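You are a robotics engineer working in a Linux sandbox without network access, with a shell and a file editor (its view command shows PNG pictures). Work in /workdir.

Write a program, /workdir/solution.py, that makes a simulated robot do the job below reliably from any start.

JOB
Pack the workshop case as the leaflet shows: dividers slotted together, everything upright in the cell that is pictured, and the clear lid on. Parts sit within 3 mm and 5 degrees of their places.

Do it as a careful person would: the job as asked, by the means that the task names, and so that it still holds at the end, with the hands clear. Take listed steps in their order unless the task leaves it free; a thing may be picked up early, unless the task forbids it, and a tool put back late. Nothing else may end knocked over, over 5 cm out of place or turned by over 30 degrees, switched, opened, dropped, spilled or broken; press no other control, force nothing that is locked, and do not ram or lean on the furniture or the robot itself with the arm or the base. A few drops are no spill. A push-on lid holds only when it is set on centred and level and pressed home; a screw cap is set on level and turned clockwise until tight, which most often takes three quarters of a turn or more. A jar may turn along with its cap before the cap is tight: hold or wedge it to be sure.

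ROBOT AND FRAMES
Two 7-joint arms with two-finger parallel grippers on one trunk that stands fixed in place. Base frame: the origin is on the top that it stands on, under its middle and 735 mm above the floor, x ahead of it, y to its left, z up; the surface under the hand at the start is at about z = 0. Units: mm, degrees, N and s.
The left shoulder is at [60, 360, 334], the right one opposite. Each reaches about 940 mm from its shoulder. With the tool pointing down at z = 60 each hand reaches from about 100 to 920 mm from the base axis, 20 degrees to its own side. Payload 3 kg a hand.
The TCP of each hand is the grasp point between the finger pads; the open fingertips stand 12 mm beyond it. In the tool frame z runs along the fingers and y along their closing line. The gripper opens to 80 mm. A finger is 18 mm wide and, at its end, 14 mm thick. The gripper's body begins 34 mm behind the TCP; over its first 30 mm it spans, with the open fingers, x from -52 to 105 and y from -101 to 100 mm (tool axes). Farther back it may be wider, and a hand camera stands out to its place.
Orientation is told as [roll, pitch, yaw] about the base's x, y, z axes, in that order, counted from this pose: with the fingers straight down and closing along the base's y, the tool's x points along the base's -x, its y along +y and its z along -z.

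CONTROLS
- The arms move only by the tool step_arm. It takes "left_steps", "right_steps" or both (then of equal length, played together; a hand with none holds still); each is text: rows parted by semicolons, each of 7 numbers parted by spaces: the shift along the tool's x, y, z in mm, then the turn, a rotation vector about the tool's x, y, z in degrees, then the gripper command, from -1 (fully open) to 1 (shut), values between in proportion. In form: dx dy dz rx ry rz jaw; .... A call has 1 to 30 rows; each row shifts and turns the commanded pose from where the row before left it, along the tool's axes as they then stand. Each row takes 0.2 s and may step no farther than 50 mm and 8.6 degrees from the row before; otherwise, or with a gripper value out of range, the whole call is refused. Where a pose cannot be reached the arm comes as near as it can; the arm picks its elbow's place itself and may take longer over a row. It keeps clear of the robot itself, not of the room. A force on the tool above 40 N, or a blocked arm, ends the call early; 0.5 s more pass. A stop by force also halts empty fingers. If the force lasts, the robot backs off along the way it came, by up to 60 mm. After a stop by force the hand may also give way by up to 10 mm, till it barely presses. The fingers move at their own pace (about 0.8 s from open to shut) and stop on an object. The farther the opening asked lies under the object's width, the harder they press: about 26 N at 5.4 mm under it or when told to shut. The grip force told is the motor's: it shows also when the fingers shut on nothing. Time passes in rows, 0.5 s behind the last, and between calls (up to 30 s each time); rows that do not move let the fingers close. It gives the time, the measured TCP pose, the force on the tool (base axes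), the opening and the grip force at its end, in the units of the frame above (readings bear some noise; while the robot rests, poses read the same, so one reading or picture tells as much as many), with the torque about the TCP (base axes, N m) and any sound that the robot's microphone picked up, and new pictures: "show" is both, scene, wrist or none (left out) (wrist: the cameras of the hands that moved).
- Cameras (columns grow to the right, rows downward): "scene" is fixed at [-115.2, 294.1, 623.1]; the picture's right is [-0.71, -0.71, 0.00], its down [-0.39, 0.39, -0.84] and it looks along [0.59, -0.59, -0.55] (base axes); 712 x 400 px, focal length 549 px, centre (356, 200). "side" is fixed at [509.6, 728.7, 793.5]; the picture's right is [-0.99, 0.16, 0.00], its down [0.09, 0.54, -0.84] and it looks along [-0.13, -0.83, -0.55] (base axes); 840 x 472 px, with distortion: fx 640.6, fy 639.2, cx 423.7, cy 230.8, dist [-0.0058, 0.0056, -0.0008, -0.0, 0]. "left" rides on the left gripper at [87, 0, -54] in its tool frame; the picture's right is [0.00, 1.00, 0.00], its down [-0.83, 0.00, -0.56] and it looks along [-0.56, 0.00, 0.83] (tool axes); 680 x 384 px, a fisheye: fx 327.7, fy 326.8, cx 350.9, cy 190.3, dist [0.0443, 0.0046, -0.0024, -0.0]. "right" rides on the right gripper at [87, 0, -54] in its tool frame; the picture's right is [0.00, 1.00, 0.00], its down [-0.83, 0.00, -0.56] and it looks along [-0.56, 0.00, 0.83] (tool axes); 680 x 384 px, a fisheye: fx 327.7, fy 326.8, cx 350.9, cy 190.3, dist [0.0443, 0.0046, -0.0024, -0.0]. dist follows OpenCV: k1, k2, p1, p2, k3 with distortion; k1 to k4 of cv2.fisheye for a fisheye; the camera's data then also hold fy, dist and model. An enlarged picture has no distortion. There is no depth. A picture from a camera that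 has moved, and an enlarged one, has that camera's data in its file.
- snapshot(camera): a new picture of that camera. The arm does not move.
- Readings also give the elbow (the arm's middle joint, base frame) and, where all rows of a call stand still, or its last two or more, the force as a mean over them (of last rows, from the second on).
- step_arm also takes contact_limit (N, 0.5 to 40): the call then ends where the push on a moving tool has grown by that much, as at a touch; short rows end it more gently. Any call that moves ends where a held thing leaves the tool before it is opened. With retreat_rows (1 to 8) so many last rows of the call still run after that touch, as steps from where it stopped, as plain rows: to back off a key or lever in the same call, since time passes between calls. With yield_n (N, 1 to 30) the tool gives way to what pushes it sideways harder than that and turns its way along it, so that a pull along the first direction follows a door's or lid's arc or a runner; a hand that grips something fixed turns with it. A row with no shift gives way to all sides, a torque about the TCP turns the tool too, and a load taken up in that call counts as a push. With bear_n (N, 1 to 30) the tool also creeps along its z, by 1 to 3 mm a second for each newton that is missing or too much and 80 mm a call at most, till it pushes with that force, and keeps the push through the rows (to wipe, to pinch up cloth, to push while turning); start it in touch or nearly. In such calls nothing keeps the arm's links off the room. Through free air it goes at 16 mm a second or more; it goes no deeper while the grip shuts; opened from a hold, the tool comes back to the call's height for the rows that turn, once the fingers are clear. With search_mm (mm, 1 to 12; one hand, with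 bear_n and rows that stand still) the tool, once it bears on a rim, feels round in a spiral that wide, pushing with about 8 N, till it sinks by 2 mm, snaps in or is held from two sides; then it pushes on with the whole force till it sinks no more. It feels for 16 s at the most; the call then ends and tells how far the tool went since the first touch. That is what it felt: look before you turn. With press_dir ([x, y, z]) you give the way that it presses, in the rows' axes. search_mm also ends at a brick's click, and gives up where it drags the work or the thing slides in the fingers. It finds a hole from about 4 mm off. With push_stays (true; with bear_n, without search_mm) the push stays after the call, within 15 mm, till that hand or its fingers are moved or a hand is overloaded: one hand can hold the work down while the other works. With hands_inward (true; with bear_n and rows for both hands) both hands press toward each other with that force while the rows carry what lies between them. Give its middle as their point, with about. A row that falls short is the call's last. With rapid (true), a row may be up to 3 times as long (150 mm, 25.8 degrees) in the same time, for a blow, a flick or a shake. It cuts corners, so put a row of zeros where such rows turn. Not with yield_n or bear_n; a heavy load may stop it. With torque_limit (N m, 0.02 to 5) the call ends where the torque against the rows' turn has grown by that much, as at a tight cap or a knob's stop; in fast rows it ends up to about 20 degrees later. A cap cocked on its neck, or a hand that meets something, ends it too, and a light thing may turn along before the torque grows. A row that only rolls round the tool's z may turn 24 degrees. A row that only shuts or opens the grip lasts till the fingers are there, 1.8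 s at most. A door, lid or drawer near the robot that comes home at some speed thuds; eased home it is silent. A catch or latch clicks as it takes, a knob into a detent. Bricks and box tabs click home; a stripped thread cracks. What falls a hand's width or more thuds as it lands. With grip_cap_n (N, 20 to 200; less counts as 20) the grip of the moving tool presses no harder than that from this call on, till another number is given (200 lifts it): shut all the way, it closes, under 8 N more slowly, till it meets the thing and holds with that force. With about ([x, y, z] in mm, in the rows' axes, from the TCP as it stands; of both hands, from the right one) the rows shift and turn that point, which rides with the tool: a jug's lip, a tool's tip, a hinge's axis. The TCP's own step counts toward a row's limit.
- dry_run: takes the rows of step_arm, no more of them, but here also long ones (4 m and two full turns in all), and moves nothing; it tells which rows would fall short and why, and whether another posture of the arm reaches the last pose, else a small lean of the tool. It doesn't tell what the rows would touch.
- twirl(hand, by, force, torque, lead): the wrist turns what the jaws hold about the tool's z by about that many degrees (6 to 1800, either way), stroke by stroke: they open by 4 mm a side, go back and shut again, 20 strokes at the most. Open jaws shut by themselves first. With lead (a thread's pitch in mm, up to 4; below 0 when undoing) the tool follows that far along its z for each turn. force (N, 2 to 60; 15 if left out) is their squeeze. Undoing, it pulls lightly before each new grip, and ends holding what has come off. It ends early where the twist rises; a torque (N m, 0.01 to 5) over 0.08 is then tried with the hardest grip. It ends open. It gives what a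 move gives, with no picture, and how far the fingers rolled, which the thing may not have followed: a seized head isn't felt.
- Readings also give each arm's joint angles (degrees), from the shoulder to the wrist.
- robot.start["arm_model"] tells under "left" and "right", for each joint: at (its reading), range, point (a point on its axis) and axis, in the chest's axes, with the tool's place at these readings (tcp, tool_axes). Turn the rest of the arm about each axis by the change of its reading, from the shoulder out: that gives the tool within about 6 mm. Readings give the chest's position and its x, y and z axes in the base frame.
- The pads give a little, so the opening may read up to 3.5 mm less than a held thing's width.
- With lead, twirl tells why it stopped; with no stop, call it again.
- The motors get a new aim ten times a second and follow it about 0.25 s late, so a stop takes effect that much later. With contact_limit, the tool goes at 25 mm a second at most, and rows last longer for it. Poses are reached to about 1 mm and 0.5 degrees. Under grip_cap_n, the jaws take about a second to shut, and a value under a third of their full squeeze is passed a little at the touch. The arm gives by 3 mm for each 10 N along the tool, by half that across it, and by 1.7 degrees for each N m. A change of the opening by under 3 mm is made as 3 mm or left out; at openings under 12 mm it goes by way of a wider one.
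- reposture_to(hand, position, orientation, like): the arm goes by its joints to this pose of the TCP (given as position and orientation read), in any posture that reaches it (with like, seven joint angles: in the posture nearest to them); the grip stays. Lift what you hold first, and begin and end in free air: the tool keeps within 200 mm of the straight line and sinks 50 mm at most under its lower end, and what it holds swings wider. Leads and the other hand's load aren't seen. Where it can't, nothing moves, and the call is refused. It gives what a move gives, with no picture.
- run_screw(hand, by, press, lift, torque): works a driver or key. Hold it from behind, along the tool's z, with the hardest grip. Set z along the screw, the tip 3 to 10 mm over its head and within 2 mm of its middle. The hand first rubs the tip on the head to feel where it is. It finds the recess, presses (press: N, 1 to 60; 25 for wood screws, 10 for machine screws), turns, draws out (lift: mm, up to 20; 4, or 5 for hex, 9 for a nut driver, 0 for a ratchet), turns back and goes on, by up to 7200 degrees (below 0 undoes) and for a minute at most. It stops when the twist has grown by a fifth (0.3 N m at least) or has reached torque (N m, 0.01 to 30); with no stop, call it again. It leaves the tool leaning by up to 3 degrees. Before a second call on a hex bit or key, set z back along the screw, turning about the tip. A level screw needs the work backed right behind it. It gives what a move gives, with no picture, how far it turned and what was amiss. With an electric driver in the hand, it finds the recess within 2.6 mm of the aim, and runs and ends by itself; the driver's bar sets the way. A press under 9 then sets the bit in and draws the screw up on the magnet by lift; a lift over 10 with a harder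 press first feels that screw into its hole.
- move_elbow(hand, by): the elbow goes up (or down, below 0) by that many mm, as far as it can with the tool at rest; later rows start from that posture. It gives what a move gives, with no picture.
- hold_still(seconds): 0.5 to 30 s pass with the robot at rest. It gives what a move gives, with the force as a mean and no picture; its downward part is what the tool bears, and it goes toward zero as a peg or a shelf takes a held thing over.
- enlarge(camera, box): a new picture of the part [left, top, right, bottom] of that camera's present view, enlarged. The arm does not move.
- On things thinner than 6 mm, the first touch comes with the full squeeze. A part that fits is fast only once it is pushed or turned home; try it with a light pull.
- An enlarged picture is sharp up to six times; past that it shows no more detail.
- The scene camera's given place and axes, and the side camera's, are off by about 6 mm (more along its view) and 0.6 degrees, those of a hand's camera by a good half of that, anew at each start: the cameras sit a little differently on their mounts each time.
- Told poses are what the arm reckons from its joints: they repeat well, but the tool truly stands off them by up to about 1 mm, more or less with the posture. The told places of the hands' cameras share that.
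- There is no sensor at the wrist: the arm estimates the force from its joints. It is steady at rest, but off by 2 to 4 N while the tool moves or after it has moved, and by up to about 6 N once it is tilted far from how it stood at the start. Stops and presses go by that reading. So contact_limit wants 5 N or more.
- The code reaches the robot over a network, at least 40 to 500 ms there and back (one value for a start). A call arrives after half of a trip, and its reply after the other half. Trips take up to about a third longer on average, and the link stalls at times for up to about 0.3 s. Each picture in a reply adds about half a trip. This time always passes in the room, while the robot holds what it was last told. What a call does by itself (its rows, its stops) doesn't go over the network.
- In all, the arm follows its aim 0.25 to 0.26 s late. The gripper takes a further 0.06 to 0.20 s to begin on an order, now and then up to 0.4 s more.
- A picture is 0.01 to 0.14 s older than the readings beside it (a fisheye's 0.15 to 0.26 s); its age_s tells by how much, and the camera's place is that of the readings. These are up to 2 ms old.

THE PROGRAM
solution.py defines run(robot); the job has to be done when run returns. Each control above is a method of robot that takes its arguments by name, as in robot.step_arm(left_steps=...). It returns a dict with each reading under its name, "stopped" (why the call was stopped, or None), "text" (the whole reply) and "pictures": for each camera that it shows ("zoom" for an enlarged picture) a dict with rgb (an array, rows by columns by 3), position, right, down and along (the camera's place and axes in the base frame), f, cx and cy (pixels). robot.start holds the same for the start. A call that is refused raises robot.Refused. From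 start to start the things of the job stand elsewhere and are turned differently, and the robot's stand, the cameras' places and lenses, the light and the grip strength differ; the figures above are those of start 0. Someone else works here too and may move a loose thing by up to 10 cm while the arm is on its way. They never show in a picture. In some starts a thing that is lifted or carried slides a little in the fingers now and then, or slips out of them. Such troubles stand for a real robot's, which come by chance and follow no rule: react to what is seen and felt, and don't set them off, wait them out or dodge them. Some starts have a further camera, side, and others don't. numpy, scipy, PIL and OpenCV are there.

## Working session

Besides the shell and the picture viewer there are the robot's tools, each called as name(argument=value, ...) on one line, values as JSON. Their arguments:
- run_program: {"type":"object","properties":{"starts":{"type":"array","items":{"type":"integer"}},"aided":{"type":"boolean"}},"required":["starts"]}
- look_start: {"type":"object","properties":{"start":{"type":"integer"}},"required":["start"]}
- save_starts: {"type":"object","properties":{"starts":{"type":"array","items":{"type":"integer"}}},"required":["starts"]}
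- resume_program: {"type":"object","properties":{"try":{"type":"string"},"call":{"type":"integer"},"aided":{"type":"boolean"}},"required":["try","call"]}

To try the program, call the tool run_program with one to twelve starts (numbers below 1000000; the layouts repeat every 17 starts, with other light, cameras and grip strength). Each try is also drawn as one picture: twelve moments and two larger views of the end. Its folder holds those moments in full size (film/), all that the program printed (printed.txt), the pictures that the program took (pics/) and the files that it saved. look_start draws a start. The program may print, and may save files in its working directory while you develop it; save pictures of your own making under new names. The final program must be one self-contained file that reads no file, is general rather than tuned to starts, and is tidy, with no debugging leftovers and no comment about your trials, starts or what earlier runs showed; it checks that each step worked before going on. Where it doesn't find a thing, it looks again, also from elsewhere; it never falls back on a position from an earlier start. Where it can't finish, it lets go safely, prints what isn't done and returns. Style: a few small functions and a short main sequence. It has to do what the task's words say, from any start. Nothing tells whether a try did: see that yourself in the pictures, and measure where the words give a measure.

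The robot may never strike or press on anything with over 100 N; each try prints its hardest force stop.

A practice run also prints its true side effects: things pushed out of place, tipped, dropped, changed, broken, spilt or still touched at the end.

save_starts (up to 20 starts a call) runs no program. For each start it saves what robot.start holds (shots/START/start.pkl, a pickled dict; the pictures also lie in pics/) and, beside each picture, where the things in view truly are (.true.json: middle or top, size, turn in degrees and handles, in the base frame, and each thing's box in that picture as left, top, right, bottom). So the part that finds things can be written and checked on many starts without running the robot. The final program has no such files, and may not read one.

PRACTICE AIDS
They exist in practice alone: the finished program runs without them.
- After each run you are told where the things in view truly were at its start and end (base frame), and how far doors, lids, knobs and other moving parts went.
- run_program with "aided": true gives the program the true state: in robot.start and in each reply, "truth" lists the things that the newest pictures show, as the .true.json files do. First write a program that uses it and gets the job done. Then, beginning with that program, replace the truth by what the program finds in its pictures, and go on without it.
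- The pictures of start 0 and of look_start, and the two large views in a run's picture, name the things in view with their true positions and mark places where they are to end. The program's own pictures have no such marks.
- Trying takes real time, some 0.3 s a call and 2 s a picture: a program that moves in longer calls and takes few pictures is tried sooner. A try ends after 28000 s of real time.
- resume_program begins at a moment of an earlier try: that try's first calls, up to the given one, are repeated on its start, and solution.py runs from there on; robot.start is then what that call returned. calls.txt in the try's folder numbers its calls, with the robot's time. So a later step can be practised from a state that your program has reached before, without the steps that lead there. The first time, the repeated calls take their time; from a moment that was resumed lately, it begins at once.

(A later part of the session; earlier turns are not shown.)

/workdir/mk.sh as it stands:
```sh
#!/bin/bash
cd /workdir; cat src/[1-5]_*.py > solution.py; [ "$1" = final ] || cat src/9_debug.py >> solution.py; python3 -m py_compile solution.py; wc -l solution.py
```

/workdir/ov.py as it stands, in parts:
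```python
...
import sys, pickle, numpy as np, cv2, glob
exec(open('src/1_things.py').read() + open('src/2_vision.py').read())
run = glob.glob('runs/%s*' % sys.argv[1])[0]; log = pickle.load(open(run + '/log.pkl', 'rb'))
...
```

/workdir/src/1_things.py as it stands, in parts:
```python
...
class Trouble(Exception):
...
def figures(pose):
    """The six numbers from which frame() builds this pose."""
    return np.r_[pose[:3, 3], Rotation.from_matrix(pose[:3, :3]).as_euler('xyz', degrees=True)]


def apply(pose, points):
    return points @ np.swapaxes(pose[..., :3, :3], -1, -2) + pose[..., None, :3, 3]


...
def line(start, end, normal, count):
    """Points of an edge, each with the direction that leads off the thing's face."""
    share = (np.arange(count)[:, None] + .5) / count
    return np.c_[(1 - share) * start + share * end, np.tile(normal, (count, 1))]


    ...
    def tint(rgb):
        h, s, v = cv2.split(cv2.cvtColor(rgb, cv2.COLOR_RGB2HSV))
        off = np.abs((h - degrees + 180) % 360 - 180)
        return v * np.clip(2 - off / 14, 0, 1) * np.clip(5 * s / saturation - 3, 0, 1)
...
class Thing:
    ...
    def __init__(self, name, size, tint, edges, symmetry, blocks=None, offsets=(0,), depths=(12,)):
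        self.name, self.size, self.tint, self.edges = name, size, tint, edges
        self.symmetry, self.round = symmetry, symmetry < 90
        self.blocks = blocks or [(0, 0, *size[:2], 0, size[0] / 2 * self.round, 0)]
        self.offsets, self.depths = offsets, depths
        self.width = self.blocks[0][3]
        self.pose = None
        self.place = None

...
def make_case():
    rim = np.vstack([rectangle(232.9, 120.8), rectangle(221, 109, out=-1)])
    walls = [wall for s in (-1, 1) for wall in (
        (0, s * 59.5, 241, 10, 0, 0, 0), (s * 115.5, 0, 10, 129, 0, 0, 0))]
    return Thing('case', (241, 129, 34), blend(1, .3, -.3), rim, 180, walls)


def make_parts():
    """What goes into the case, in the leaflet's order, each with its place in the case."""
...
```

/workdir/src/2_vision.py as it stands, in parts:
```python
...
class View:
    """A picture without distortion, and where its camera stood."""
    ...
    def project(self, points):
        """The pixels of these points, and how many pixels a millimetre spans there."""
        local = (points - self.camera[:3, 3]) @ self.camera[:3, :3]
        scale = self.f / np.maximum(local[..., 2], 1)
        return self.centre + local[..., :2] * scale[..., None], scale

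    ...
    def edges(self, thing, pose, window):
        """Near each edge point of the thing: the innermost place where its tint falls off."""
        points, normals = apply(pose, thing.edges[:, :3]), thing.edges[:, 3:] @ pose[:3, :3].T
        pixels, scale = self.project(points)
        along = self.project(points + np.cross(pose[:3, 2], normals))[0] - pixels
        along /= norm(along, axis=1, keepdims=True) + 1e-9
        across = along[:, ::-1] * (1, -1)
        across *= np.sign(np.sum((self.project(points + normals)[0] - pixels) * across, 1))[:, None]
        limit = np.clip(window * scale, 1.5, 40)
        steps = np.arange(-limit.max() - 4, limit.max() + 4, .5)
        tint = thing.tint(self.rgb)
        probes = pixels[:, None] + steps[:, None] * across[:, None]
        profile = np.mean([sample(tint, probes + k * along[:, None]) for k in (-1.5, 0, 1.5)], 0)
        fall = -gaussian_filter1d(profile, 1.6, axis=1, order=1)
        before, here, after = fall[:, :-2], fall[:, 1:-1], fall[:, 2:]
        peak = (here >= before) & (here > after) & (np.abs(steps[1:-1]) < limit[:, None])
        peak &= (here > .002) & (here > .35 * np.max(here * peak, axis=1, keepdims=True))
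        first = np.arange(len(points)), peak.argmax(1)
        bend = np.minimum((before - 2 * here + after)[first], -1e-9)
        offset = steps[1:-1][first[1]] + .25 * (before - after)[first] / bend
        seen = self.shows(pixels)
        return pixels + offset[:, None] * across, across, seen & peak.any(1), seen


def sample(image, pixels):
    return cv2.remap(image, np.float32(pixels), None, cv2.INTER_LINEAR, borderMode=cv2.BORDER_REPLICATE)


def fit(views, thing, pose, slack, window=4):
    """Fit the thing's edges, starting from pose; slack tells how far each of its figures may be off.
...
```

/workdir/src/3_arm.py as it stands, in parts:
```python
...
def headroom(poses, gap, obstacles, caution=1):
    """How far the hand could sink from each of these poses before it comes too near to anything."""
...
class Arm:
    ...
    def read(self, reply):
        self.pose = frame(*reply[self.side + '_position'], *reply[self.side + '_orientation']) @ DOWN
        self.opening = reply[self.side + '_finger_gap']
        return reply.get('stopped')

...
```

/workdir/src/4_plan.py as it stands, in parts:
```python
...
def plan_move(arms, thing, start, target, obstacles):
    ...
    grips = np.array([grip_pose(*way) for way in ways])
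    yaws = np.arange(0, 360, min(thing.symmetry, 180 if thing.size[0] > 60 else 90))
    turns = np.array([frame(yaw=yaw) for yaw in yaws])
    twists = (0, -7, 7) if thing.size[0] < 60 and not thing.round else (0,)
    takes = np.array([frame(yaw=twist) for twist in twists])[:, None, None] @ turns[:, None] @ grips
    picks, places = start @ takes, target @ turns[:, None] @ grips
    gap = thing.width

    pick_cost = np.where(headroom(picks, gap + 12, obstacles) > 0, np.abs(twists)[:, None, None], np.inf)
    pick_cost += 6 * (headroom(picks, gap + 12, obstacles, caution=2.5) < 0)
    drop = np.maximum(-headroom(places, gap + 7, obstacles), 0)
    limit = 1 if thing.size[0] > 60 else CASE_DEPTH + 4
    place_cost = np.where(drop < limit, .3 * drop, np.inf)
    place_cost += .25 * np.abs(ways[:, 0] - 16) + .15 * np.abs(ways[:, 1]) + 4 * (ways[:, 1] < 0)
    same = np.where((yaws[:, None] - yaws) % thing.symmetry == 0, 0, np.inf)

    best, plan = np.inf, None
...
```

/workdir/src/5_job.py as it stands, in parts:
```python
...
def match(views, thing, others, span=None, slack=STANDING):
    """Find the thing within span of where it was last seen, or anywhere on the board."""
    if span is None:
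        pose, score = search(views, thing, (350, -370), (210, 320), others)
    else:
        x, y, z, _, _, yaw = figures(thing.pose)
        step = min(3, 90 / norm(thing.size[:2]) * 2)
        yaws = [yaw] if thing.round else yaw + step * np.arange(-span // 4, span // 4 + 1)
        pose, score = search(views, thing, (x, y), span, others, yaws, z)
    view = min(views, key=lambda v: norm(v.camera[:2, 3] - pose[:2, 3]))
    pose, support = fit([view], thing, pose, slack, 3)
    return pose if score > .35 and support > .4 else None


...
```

```bash
cd /workdir && python3 - <<'EOF'
s=open('src/2_vision.py').read()
s=s.replace('''        """Near each edge point of the thing: the innermost place where its tint falls off."""''','''        """Near each edge point of the thing: the innermost place where its face ends."""''')
s=s.replace('''        tint = thing.tint(self.rgb)
        probes = pixels[:, None] + steps[:, None] * across[:, None]
        profile = np.mean([sample(tint, probes + k * along[:, None]) for k in (-1.5, 0, 1.5)], 0)
        fall = -gaussian_filter1d(profile, 1.6, axis=1, order=1)
''','''        probes = pixels[:, None] + steps[:, None] * across[:, None]
        profile = np.mean([sample(self.rgb, probes + k * along[:, None]) for k in (-1.5, 0, 1.5)], 0)
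        slope = gaussian_filter1d(profile, 1.6, axis=1, order=1)
        fall = norm(slope, axis=-1) - .002 if thing.coloured else -thing.tint(slope)
''')
open('src/2_vision.py','w').write(s)
s=open('src/1_things.py').read()
s=s.replace("        self.symmetry, self.round = symmetry, symmetry < 90\n","        self.symmetry, self.round, self.coloured = symmetry, symmetry < 90, symmetry <= 90\n")
open('src/1_things.py','w').write(s)
s=open('src/4_plan.py').read()
s=s.replace("np.where(headroom(picks, gap + 12, obstacles) > 0,","np.where(headroom(picks, gap + 12, obstacles) > 1.5,")
open('src/4_plan.py','w').write(s)
s=open('src/5_job.py').read()
s=s.replace("x, y, z, _, _, yaw = figures(thing.pose)","x, y, *_, yaw = figures(thing.pose)").replace("others, yaws, z)","others, yaws)")
open('src/5_job.py','w').write(s)
EOF
cat > refit.py <<'EOF'
"""refit.py run [name]: redo logged fits with the present code"""
import sys, pickle, numpy as np, cv2, glob
exec(open('src/1_things.py').read() + open('src/2_vision.py').read())
np.set_printoptions(precision=2, suppress=True, linewidth=200)
run = glob.glob('runs/%s*' % sys.argv[1])[0]; log = pickle.load(open(run + '/log.pkl', 'rb'))
things = {t.name: t for t in [make_case()] + make_parts()}
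def load(run, c):
    d = np.load('%s/view%03d.npz' % (run, c)); v = View.__new__(View)
    v.camera, v.f, v.centre, v.rgb, v.tool = d['camera'], float(d['f']), d['centre'], np.float32(d['rgb']) / 255, d['tool']; return v
for r in log:
    if any(n in r['name'] for n in sys.argv[2].split(',')) and r['call'] in range(*map(int, sys.argv[3:5])):
        v = load(run, r['call']); v.camera = r['camera']
        p, s = fit([v], things[r['name']], r['start'], r['slack'], 3)
        print(r['call'], r['name'], figures(p), '%.2f' % s, '| was', figures(r['pose'])[:3], '%.2f' % r['support'])
EOF
python3 refit.py 015 cube,tub,roll 14 24;  python3 refit.py 015 pink 142 170
```

```text
16 pink cube [ 492.49 -549.98   54.01   -0.      0.06   -0.08] 1.00 | was [ 492.53 -549.7    53.95] 1.00
16 yellow cube [ 327.29 -631.43   53.98    0.03    0.01   -0.35] 0.97 | was [ 328.34 -631.4    53.9 ] 0.72
16 green cube [ 242.67 -549.22   53.9    -0.01   -0.05   -0.38] 1.00 | was [ 242.92 -548.65   53.78] 0.75
16 blue cube [ 492.12 -631.89   53.93    0.      0.01   -0.35] 1.00 | was [ 492.38 -631.91   54.05] 0.97
16 pin tub [ 409.19 -631.51   52.92    0.01    0.01    0.  ] 0.90 | was [ 408.92 -631.36   52.95] 1.00
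16 red roll [ 409.34 -549.65   30.91   -0.     -0.02   -0.  ] 0.98 | was [ 409.23 -549.87   29.78] 0.98
22 magnet tub [ 232.93 -101.49   52.88   -0.03   -0.01    4.77] 0.95 | was [ 233.37 -101.78   52.84] 0.68
16 green roll [ 242.38 -631.28   30.35   -0.      0.01    0.  ] 0.88 | was [ 242.8  -631.11   30.36] 0.68
144 pink cube [ 470.72 -528.94   53.49   -0.      0.05    1.42] 0.78 | was [ 471.02 -528.88   52.94] 0.77
149 pink cube [ 470.56 -528.93   52.99    0.01    0.05    1.47] 1.00 | was [ 470.42 -528.6    52.88] 0.98
158 pink cube [ 470.05 -528.26   53.38   -0.04    0.01    1.36] 0.81 | was [ 470.01 -528.17   52.94] 1.00
166 pink cube [ 334.82 -287.43  119.78    0.09   -0.19   -0.34] 0.95 | was [ 334.83 -283.01  119.56] 0.69
169 pink cube [ 333.44 -285.13   94.16   -0.46    0.46    0.76] 0.59 | was [ 333.43 -281.87   93.8 ] 0.77
```

```bash
cd /workdir && ./mk.sh && cat > lg.sh <<'EOF'
#!/bin/bash
# lg.sh run [from-pattern]: short log
sed -n "/${2:-^pick}/,\$p" runs/$1*/log.txt | grep -v "^  File\|^    \|!stop.*changed by as much" | sed -E 's/ +/ /g; s/\[ /[/g; s/ d \[[^]]*\]//' | cut -c1-190
EOF
chmod +x lg.sh
```

```text
805 solution.py
```

run_program(starts=[6,7], aided=true)

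```text
start 6: the program ran to its end; ended at 218 s after 97 calls; force stops 0; side effects: case long is still touched; picture: runs/016_start6/film.png
truly, at the start (base frame, mm): workshop case middle [307.0, -370.0, 25.0], turned -90.0 degrees; long divider middle [402.0, -205.0, 22.0], turned 0.0 degrees; short divider middle [457.0, -155.0, 22.0], turned 0.0 degrees; short divider middle [457.0, -105.0, 22.0], turned 0.0 degrees; short divider middle [322.0, -155.0, 22.0], turned 0.0 degrees; pink note cube middle [492.0, -550.0, 31.0], turned -90.0 degrees; yellow note cube middle [327.0, -632.0, 31.0], turned -90.0 degrees; green note cube middle [242.0, -550.0, 31.0], turned -90.0 degrees; blue note cube middle [492.0, -632.0, 31.0], turned -90.0 degrees; pin tub middle [409.0, -632.0, 31.0], turned -90.0 degrees; timer middle [327.0, -550.0, 28.0], turned -90.0 degrees; magnet tub middle [232.0, -102.0, 31.0], turned -90.0 degrees; red sticker roll middle [409.0, -550.0, 19.0], turned -90.0 degrees; green sticker roll middle [242.0, -632.0, 19.0], turned -90.0 degrees; clear lid middle [467.0, -370.0, 37.0], turned -90.0 degrees; blue ink cartridge middle [487.0, 15.0, 60.0], turned -90.0 degrees
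truly, at the end (base frame, mm): workshop case middle [303.0, -353.0, 25.0], turned -89.0 degrees; long divider middle [302.0, -358.0, 77.0], turned -89.0 degrees; short divider middle [457.0, -155.0, 22.0], turned 0.0 degrees; short divider middle [457.0, -105.0, 22.0], turned 0.0 degrees; short divider middle [322.0, -155.0, 22.0], turned 0.0 degrees; pink note cube middle [492.0, -550.0, 31.0], turned -90.0 degrees; yellow note cube middle [327.0, -632.0, 31.0], turned -90.0 degrees; green note cube middle [242.0, -550.0, 31.0], turned -90.0 degrees; blue note cube middle [492.0, -632.0, 31.0], turned -90.0 degrees; pin tub middle [409.0, -632.0, 31.0], turned -90.0 degrees; timer middle [327.0, -550.0, 28.0], turned -90.0 degrees; magnet tub middle [232.0, -102.0, 31.0], turned -90.0 degrees; red sticker roll middle [409.0, -550.0, 19.0], turned -90.0 degrees; green sticker roll middle [242.0, -632.0, 19.0], turned -90.0 degrees; clear lid middle [467.0, -370.0, 37.0], turned -90.0 degrees; green work board middle [367.0, -370.0, 9.0], turned -90.0 degrees
EXC ry: r = old(s, *a, **k)
             ~~~^^^^^^^^^^^^
  File "solution.py", line 673, in put_in
    raise Trouble(f'the {part.name} does not go in')
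<run_path>.Trouble: the long divider does not go in

start 7: the program ran to its end; ended at 70 s after 32 calls; force stops 0; side effects: none; picture: runs/016_start7/film.png
truly, at the start (base frame, mm): workshop case middle [307.0, -370.0, 25.0], turned -90.0 degrees; long divider middle [402.0, -205.0, 22.0], turned 0.0 degrees; short divider middle [457.0, -155.0, 22.0], turned 0.0 degrees; short divider middle [457.0, -105.0, 22.0], turned 0.0 degrees; short divider middle [322.0, -155.0, 22.0], turned 0.0 degrees; pink note cube middle [492.0, -550.0, 31.0], turned -90.0 degrees; yellow note cube middle [327.0, -632.0, 31.0], turned -90.0 degrees; green note cube middle [242.0, -550.0, 31.0], turned -90.0 degrees; blue note cube middle [492.0, -632.0, 31.0], turned -90.0 degrees; pin tub middle [409.0, -632.0, 31.0], turned -90.0 degrees; timer middle [327.0, -550.0, 28.0], turned -90.0 degrees; magnet tub middle [232.0, -102.0, 31.0], turned -90.0 degrees; red sticker roll middle [409.0, -550.0, 19.0], turned -90.0 degrees; green sticker roll middle [242.0, -632.0, 19.0], turned -90.0 degrees; clear lid middle [467.0, -370.0, 37.0], turned -90.0 degrees; blue ink cartridge middle [487.0, 15.0, 60.0], turned -90.0 degrees
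truly, at the end (base frame, mm): workshop case middle [307.0, -370.0, 25.0], turned -90.0 degrees; long divider middle [402.0, -205.0, 22.0], turned 0.0 degrees; short divider middle [457.0, -155.0, 22.0], turned 0.0 degrees; short divider middle [457.0, -105.0, 22.0], turned 0.0 degrees; short divider middle [322.0, -155.0, 22.0], turned 0.0 degrees; pink note cube middle [492.0, -550.0, 31.0], turned -90.0 degrees; yellow note cube middle [327.0, -632.0, 31.0], turned -90.0 degrees; green note cube middle [242.0, -550.0, 31.0], turned -90.0 degrees; blue note cube middle [492.0, -632.0, 31.0], turned -90.0 degrees; pin tub middle [409.0, -632.0, 31.0], turned -90.0 degrees; timer middle [327.0, -550.0, 28.0], turned -90.0 degrees; magnet tub middle [232.0, -102.0, 31.0], turned -90.0 degrees; red sticker roll middle [409.0, -550.0, 19.0], turned -90.0 degrees; green sticker roll middle [242.0, -632.0, 19.0], turned -90.0 degrees; clear lid middle [467.0, -370.0, 37.0], turned -90.0 degrees; green work board middle [367.0, -370.0, 9.0], turned -90.0 degrees
EXC ld(s, *a, **k)
             ~~~^^^^^^^^^^^^
  File "solution.py", line 619, in calibrate
    raise Trouble('the views of the case do not agree')
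<run_path>.Trouble: the views of the case do not agree
```

```bash
cd /workdir && ./lg.sh 016_start6 | head -60; echo; cat runs/016_start7/log.txt | head -16 | cut -c1-200; tail -1 runs/016_start7/log.txt
```

```text
pick [call 32 t 71] long divider left yaw -180 lean 16 off [-28. 0.] twist 0 turn 0 drop 0.0
 fit 35 long divider [402.44 -204.73 35.56 0. 0.02 0.04] sup 0.95 TRUE [402.0, -205.0] top 36.0 yaw 0.0 tilt 0
put_in [call 40 t 82] long divider left yaw -180 lean 16 off [-28. 0.] twist 0 turn 0 drop 0.0
 fit 43 case [307.27 -370.02 42.09 -0.07 0.04 -89.95] sup 0.90 TRUE [307.0, -370.0] top 42.0 yaw -90.0 tilt 0
 fit 43 long divider [308.09 -369.88 100.73 0.29 -0.1 -90.15] sup 0.83 TRUE [308.0, -370.0] top 102.0 yaw -90.0 tilt 0
 -> rel [-0.18 0.75 58.65 0.36 -0.13 -0.2 ] gap 2.2
 fit 46 case [307.14 -370.37 42.08 -0.07 0.03 -89.96] sup 0.89 TRUE [307.0, -370.0] top 42.0 yaw -90.0 tilt 0
 fit 46 long divider [306.92 -369.89 76.1 -0.38 0.11 -90.08] sup 0.77 TRUE [307.0, -370.0] top 78.0 yaw -90.0 tilt 1
 -> rel [-0.5 -0.26 34.02 -0.31 0.08 -0.12] gap 2.2
 note rim 22.1 sunk 12.7
 note rim 22.1 sunk 12.8
 fit 57 case [306.07 -366.58 41.84 -0.08 0.01 -89.73] sup 0.90 TRUE [306.0, -367.0] top 42.0 yaw -90.0 tilt 0
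 fit 57 long divider [306.37 -370.76 84.88 -0.29 0.28 -89.97] sup 0.79 TRUE [306.0, -372.0] top 104.0 yaw -90.0 tilt 7
 -> rel [4.17 0.22 43.05 -0.2 0.28 -0.24] gap 2.2
 fit 60 case [306.18 -366.66 42.05 -0.13 0.03 -89.76] sup 0.88 TRUE [306.0, -367.0] top 42.0 yaw -90.0 tilt 0
 fit 60 long divider [305.53 -367.16 76.14 -0. -0.13 -90. ] sup 0.73 TRUE [305.0, -368.0] top 95.0 yaw -90.0 tilt 7
 -> rel [0.48 -0.73 34.09 0.13 -0.16 -0.24] gap 2.2
 note rim 22.4 sunk 13.1
 note rim 22.4 sunk 13.3
 fit 71 case [305.76 -363.34 41.76 -0.06 0.01 -89.6 ] sup 0.88 TRUE [306.0, -363.0] top 42.0 yaw -90.0 tilt 0
 fit 71 long divider [304.47 -368.42 85.19 -0.1 0.65 -90.34] sup 0.82 TRUE [304.0, -368.0] top 103.0 yaw -90.0 tilt 7
 -> rel [5.06 -1.38 43.43 -0.03 0.64 -0.74] gap 2.2
 fit 74 case [305.85 -363.37 41.85 -0.1 0.01 -89.6 ] sup 0.89 TRUE [306.0, -363.0] top 42.0 yaw -90.0 tilt 0
 fit 74 long divider [305.58 -365.32 76.62 -0.19 -0.18 -89.62] sup 0.75 TRUE [305.0, -363.0] top 96.0 yaw -90.0 tilt 7
 -> rel [1.95 -0.35 34.78 -0.09 -0.19 -0.02] gap 2.2
 note rim 21.6 sunk 12.1
 note rim 21.6 sunk 12.7
 fit 85 case [304.13 -357.37 42.01 -0.08 0.03 -88.9 ] sup 0.89 TRUE [304.0, -357.0] top 42.0 yaw -89.0 tilt 0
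 fit 85 long divider [305.1 -363.39 85.36 -0.19 -0.01 -89.27] sup 0.81 TRUE [305.0, -362.0] top 104.0 yaw -89.0 tilt 7
 -> rel [6.02 0.79 43.36 -0.12 -0.03 -0.37] gap 2.2
 fit 88 case [304.2 -357.41 41.75 -0.13 0.04 -88.9 ] sup 0.88 TRUE [304.0, -357.0] top 42.0 yaw -89.0 tilt 0
 fit 88 long divider [303.89 -356.46 76.47 -0.1 0.08 -88.85] sup 0.75 TRUE [304.0, -356.0] top 95.0 yaw -89.0 tilt 7
 -> rel [-0.98 -0.37 34.72 0.03 0.04 0.05] gap 2.2
 note rim 21.6 sunk 12.4
 note rim 21.6 sunk 12.6
 TROUBLE in put_in the long divider does not go in
Traceback (most recent call last):
<run_path>.Trouble: the long divider does not go in

END t 217.4 calls 97 real 336

   fit 4 case [ 302.78 -370.63   40.99   -0.08   -0.14   89.86] d [-0.63  0.21 -1.01 -0.08 -0.14  0.44] sup 0.91 TRUE [307.0, -370.0] top 42.0 yaw -90.0 tilt 0
calibrate [call 4 t 7] right gap 79.9
   fit 7 case [ 303.07 -371.02   39.75    0.12    0.12  -90.15] d [ 0.39  0.28 -2.25  0.12  0.12 -0.01] sup 0.97 TRUE [307.0, -370.0] top 42.0 yaw -90.0 tilt 0
   fit 10 case [ 303.59 -367.17   41.32    0.09   -0.    -90.15] d [ 0.54 -0.19 -0.68  0.09 -0.   -0.01] sup 0.95 TRUE [307.0, -370.0] top 42.0 yaw -90.0 tilt 0
   fit 13 case [ 304.96 -374.59   41.45   -0.02    0.14  -90.16] d [-0.04  0.18 -0.55 -0.02  0.14 -0.02] sup 0.95 TRUE [307.0, -370.0] top 42.0 yaw -90.0 tilt 0
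   mount [ 1.14  4.8  -0.82  0.08 -0.08 -0.08] max res 1.2
survey [call 13 t 24]
    leaflet [ 543. -372.    0.]; case [ 306.8 -370.4  -90.1]; long div [ 401.9 -205.2   -0.1]; short di [ 322.1 -155.1   -0.1]; short di [ 457.  -155.3   -0.1]; short di [ 457.1 -105.3   -0.1]; pink c
calibrate [call 22 t 35] left gap 79.9
   search case [ 307.79 -377.45  -90.76] 0.39
   fit 26 case [ 308.01 -378.62   43.11    0.25    1.07  -89.92] d [1.17 0.24 1.11 0.25 1.07 0.84] sup 0.55 TRUE [307.0, -370.0] top 42.0 yaw -90.0 tilt 0
   search case [ 305.79 -364.45  -90.1 ] 0.41
   fit 29 case [ 307.31 -366.89   45.81   -2.13   -0.12  -90.31] d [ 2.44  1.53  3.81 -2.13 -0.12 -0.21] sup 0.74 TRUE [307.0, -370.0] top 42.0 yaw -90.0 tilt 0
   search case [ 308.79 -365.45  -90.76] 0.41
   fit 32 case [ 309.46 -365.49   43.17    0.12   -0.17  -90.31] d [ 0.04  0.68  1.17  0.12 -0.17  0.45] sup 0.64 TRUE [307.0, -370.0] top 42.0 yaw -90.0 tilt 0
   TROUBLE in calibrate the views of the case do not agree
END t 69.5 calls 32 real 63
```

```bash
cd /workdir && python3 ov.py 016_start7 v/a.png 7 26 29 32
```

```text
(no output)
```

View /workdir/v/a.png

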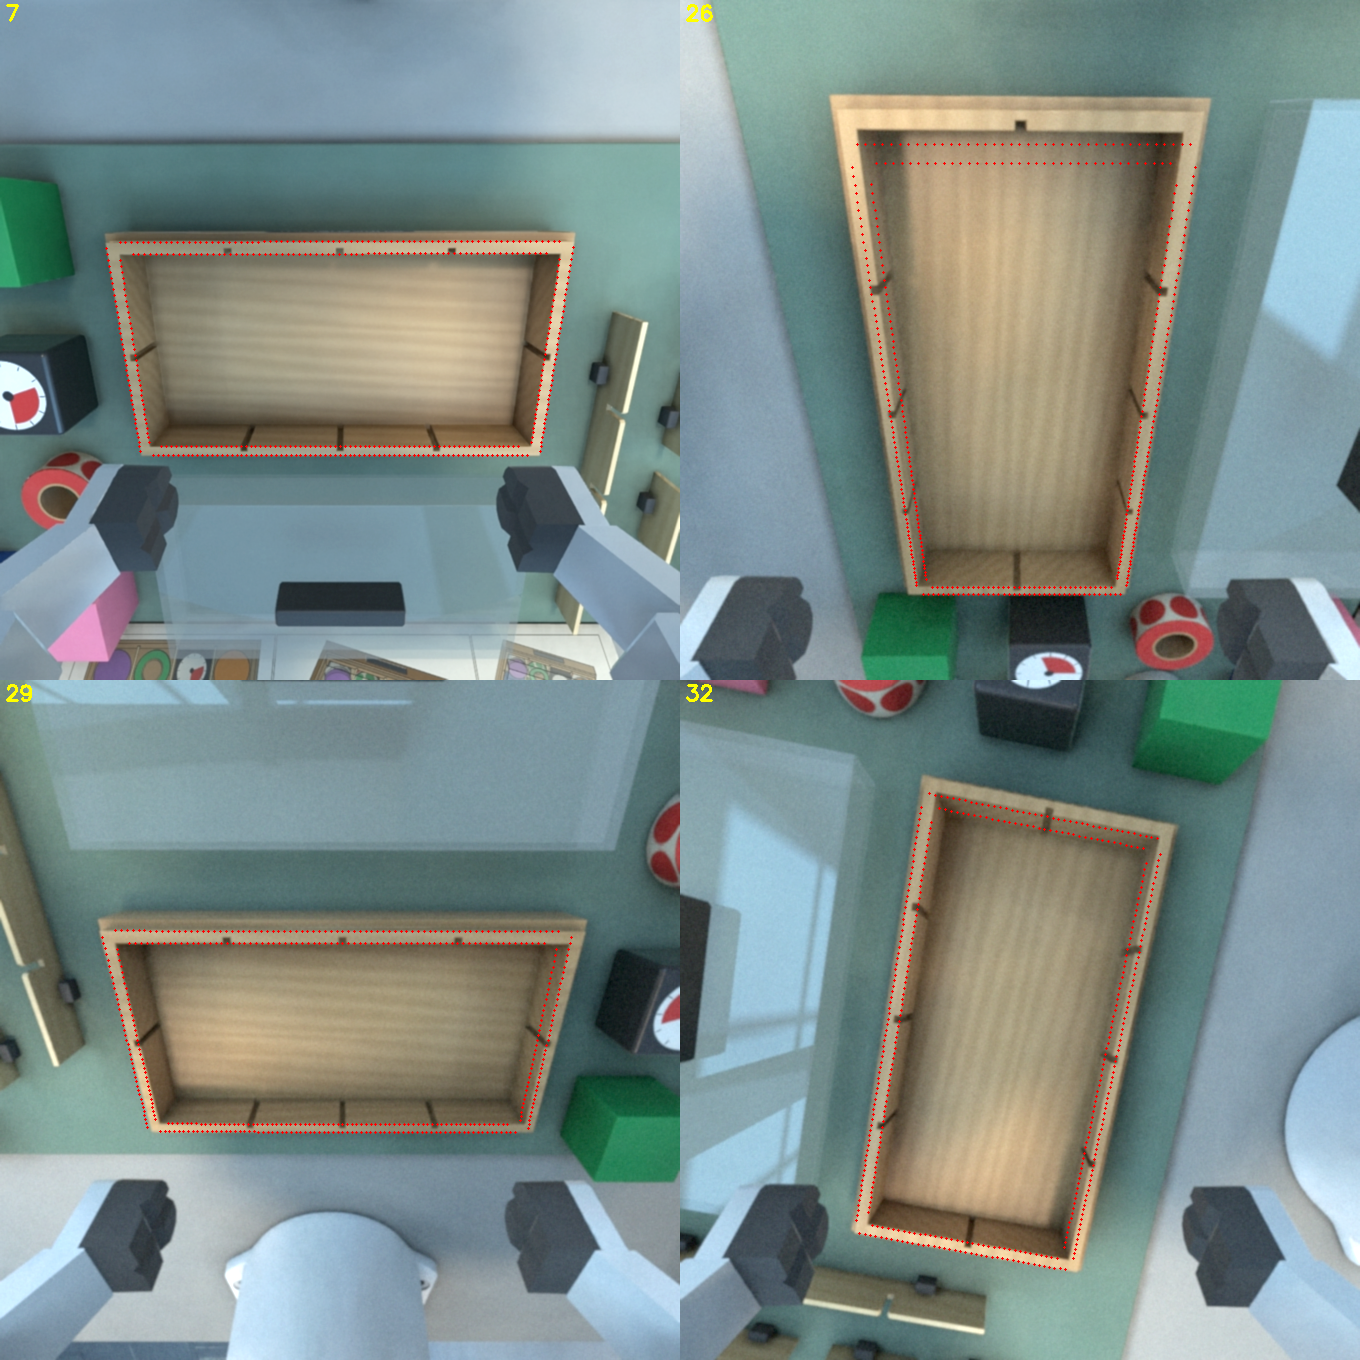

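```bash
cd /workdir && cat > strip.py <<'EOF'
import sys, pickle, numpy as np, cv2, glob
exec(open('src/1_things.py').read() + open('src/2_vision.py').read())
def load(run, c):
    d = np.load('%s/view%03d.npz' % (run, c)); v = View.__new__(View)
    v.camera, v.f, v.centre, v.rgb, v.tool = d['camera'], float(d['f']), d['centre'], np.float32(d['rgb']) / 255, d['tool']; return v
out = []
for spec in sys.argv[1:]:
    r, c = spec.split(':'); c = int(c); run = glob.glob('runs/%s*' % r)[0]
    rec = [x for x in pickle.load(open(run + '/log.pkl', 'rb')) if x['call'] == c and 'divider' in x['name']][0]
    v = load(run, c); L = 113 if 'long' in rec['name'] else 57
    row = []
    for x0 in ((-113, -56, 0, 56, 113) if L > 60 else (-57, 57)):
        g = np.stack(np.meshgrid(x0 + np.arange(-8, 8, 1/16), np.arange(-3, 3, 1/16), [0]), -1)[:, :, 0]
        im = sample(v.rgb, v.project(apply(rec['start'], g))[0]); im = np.uint8((im / im.max()).clip(0, 1) * 255).copy()
        for k in range(-7, 8): cv2.line(im, (128 + 16 * k, 0), (128 + 16 * k, 14 if k == 0 else 6), (255, 0, 0))
        row.append(np.pad(im, ((2, 2), (2, 2), (0, 0))))
    row = np.hstack(row); out.append(np.pad(row, ((0, 0), (0, 1300 - row.shape[1]), (0, 0))))
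    print(spec, apply(inv(rec['start']), v.camera[None, :3, 3]).round())
cv2.imwrite('v/a.png', np.vstack(out)[..., ::-1])
EOF
python3 strip.py 015:35 015:43 015:46 016_start6:43 016_start6:46 015:56 015:68
```

```text
015:35 [[ 39.  -1. 122.]]
015:43 [[40. -1. 73.]]
015:46 [[41. -2. 73.]]
016_start6:43 [[41. -1. 73.]]
016_start6:46 [[41. -1. 73.]]
015:56 [[ 41.  -1. 123.]]
015:68 [[-46.   0.  70.]]
```

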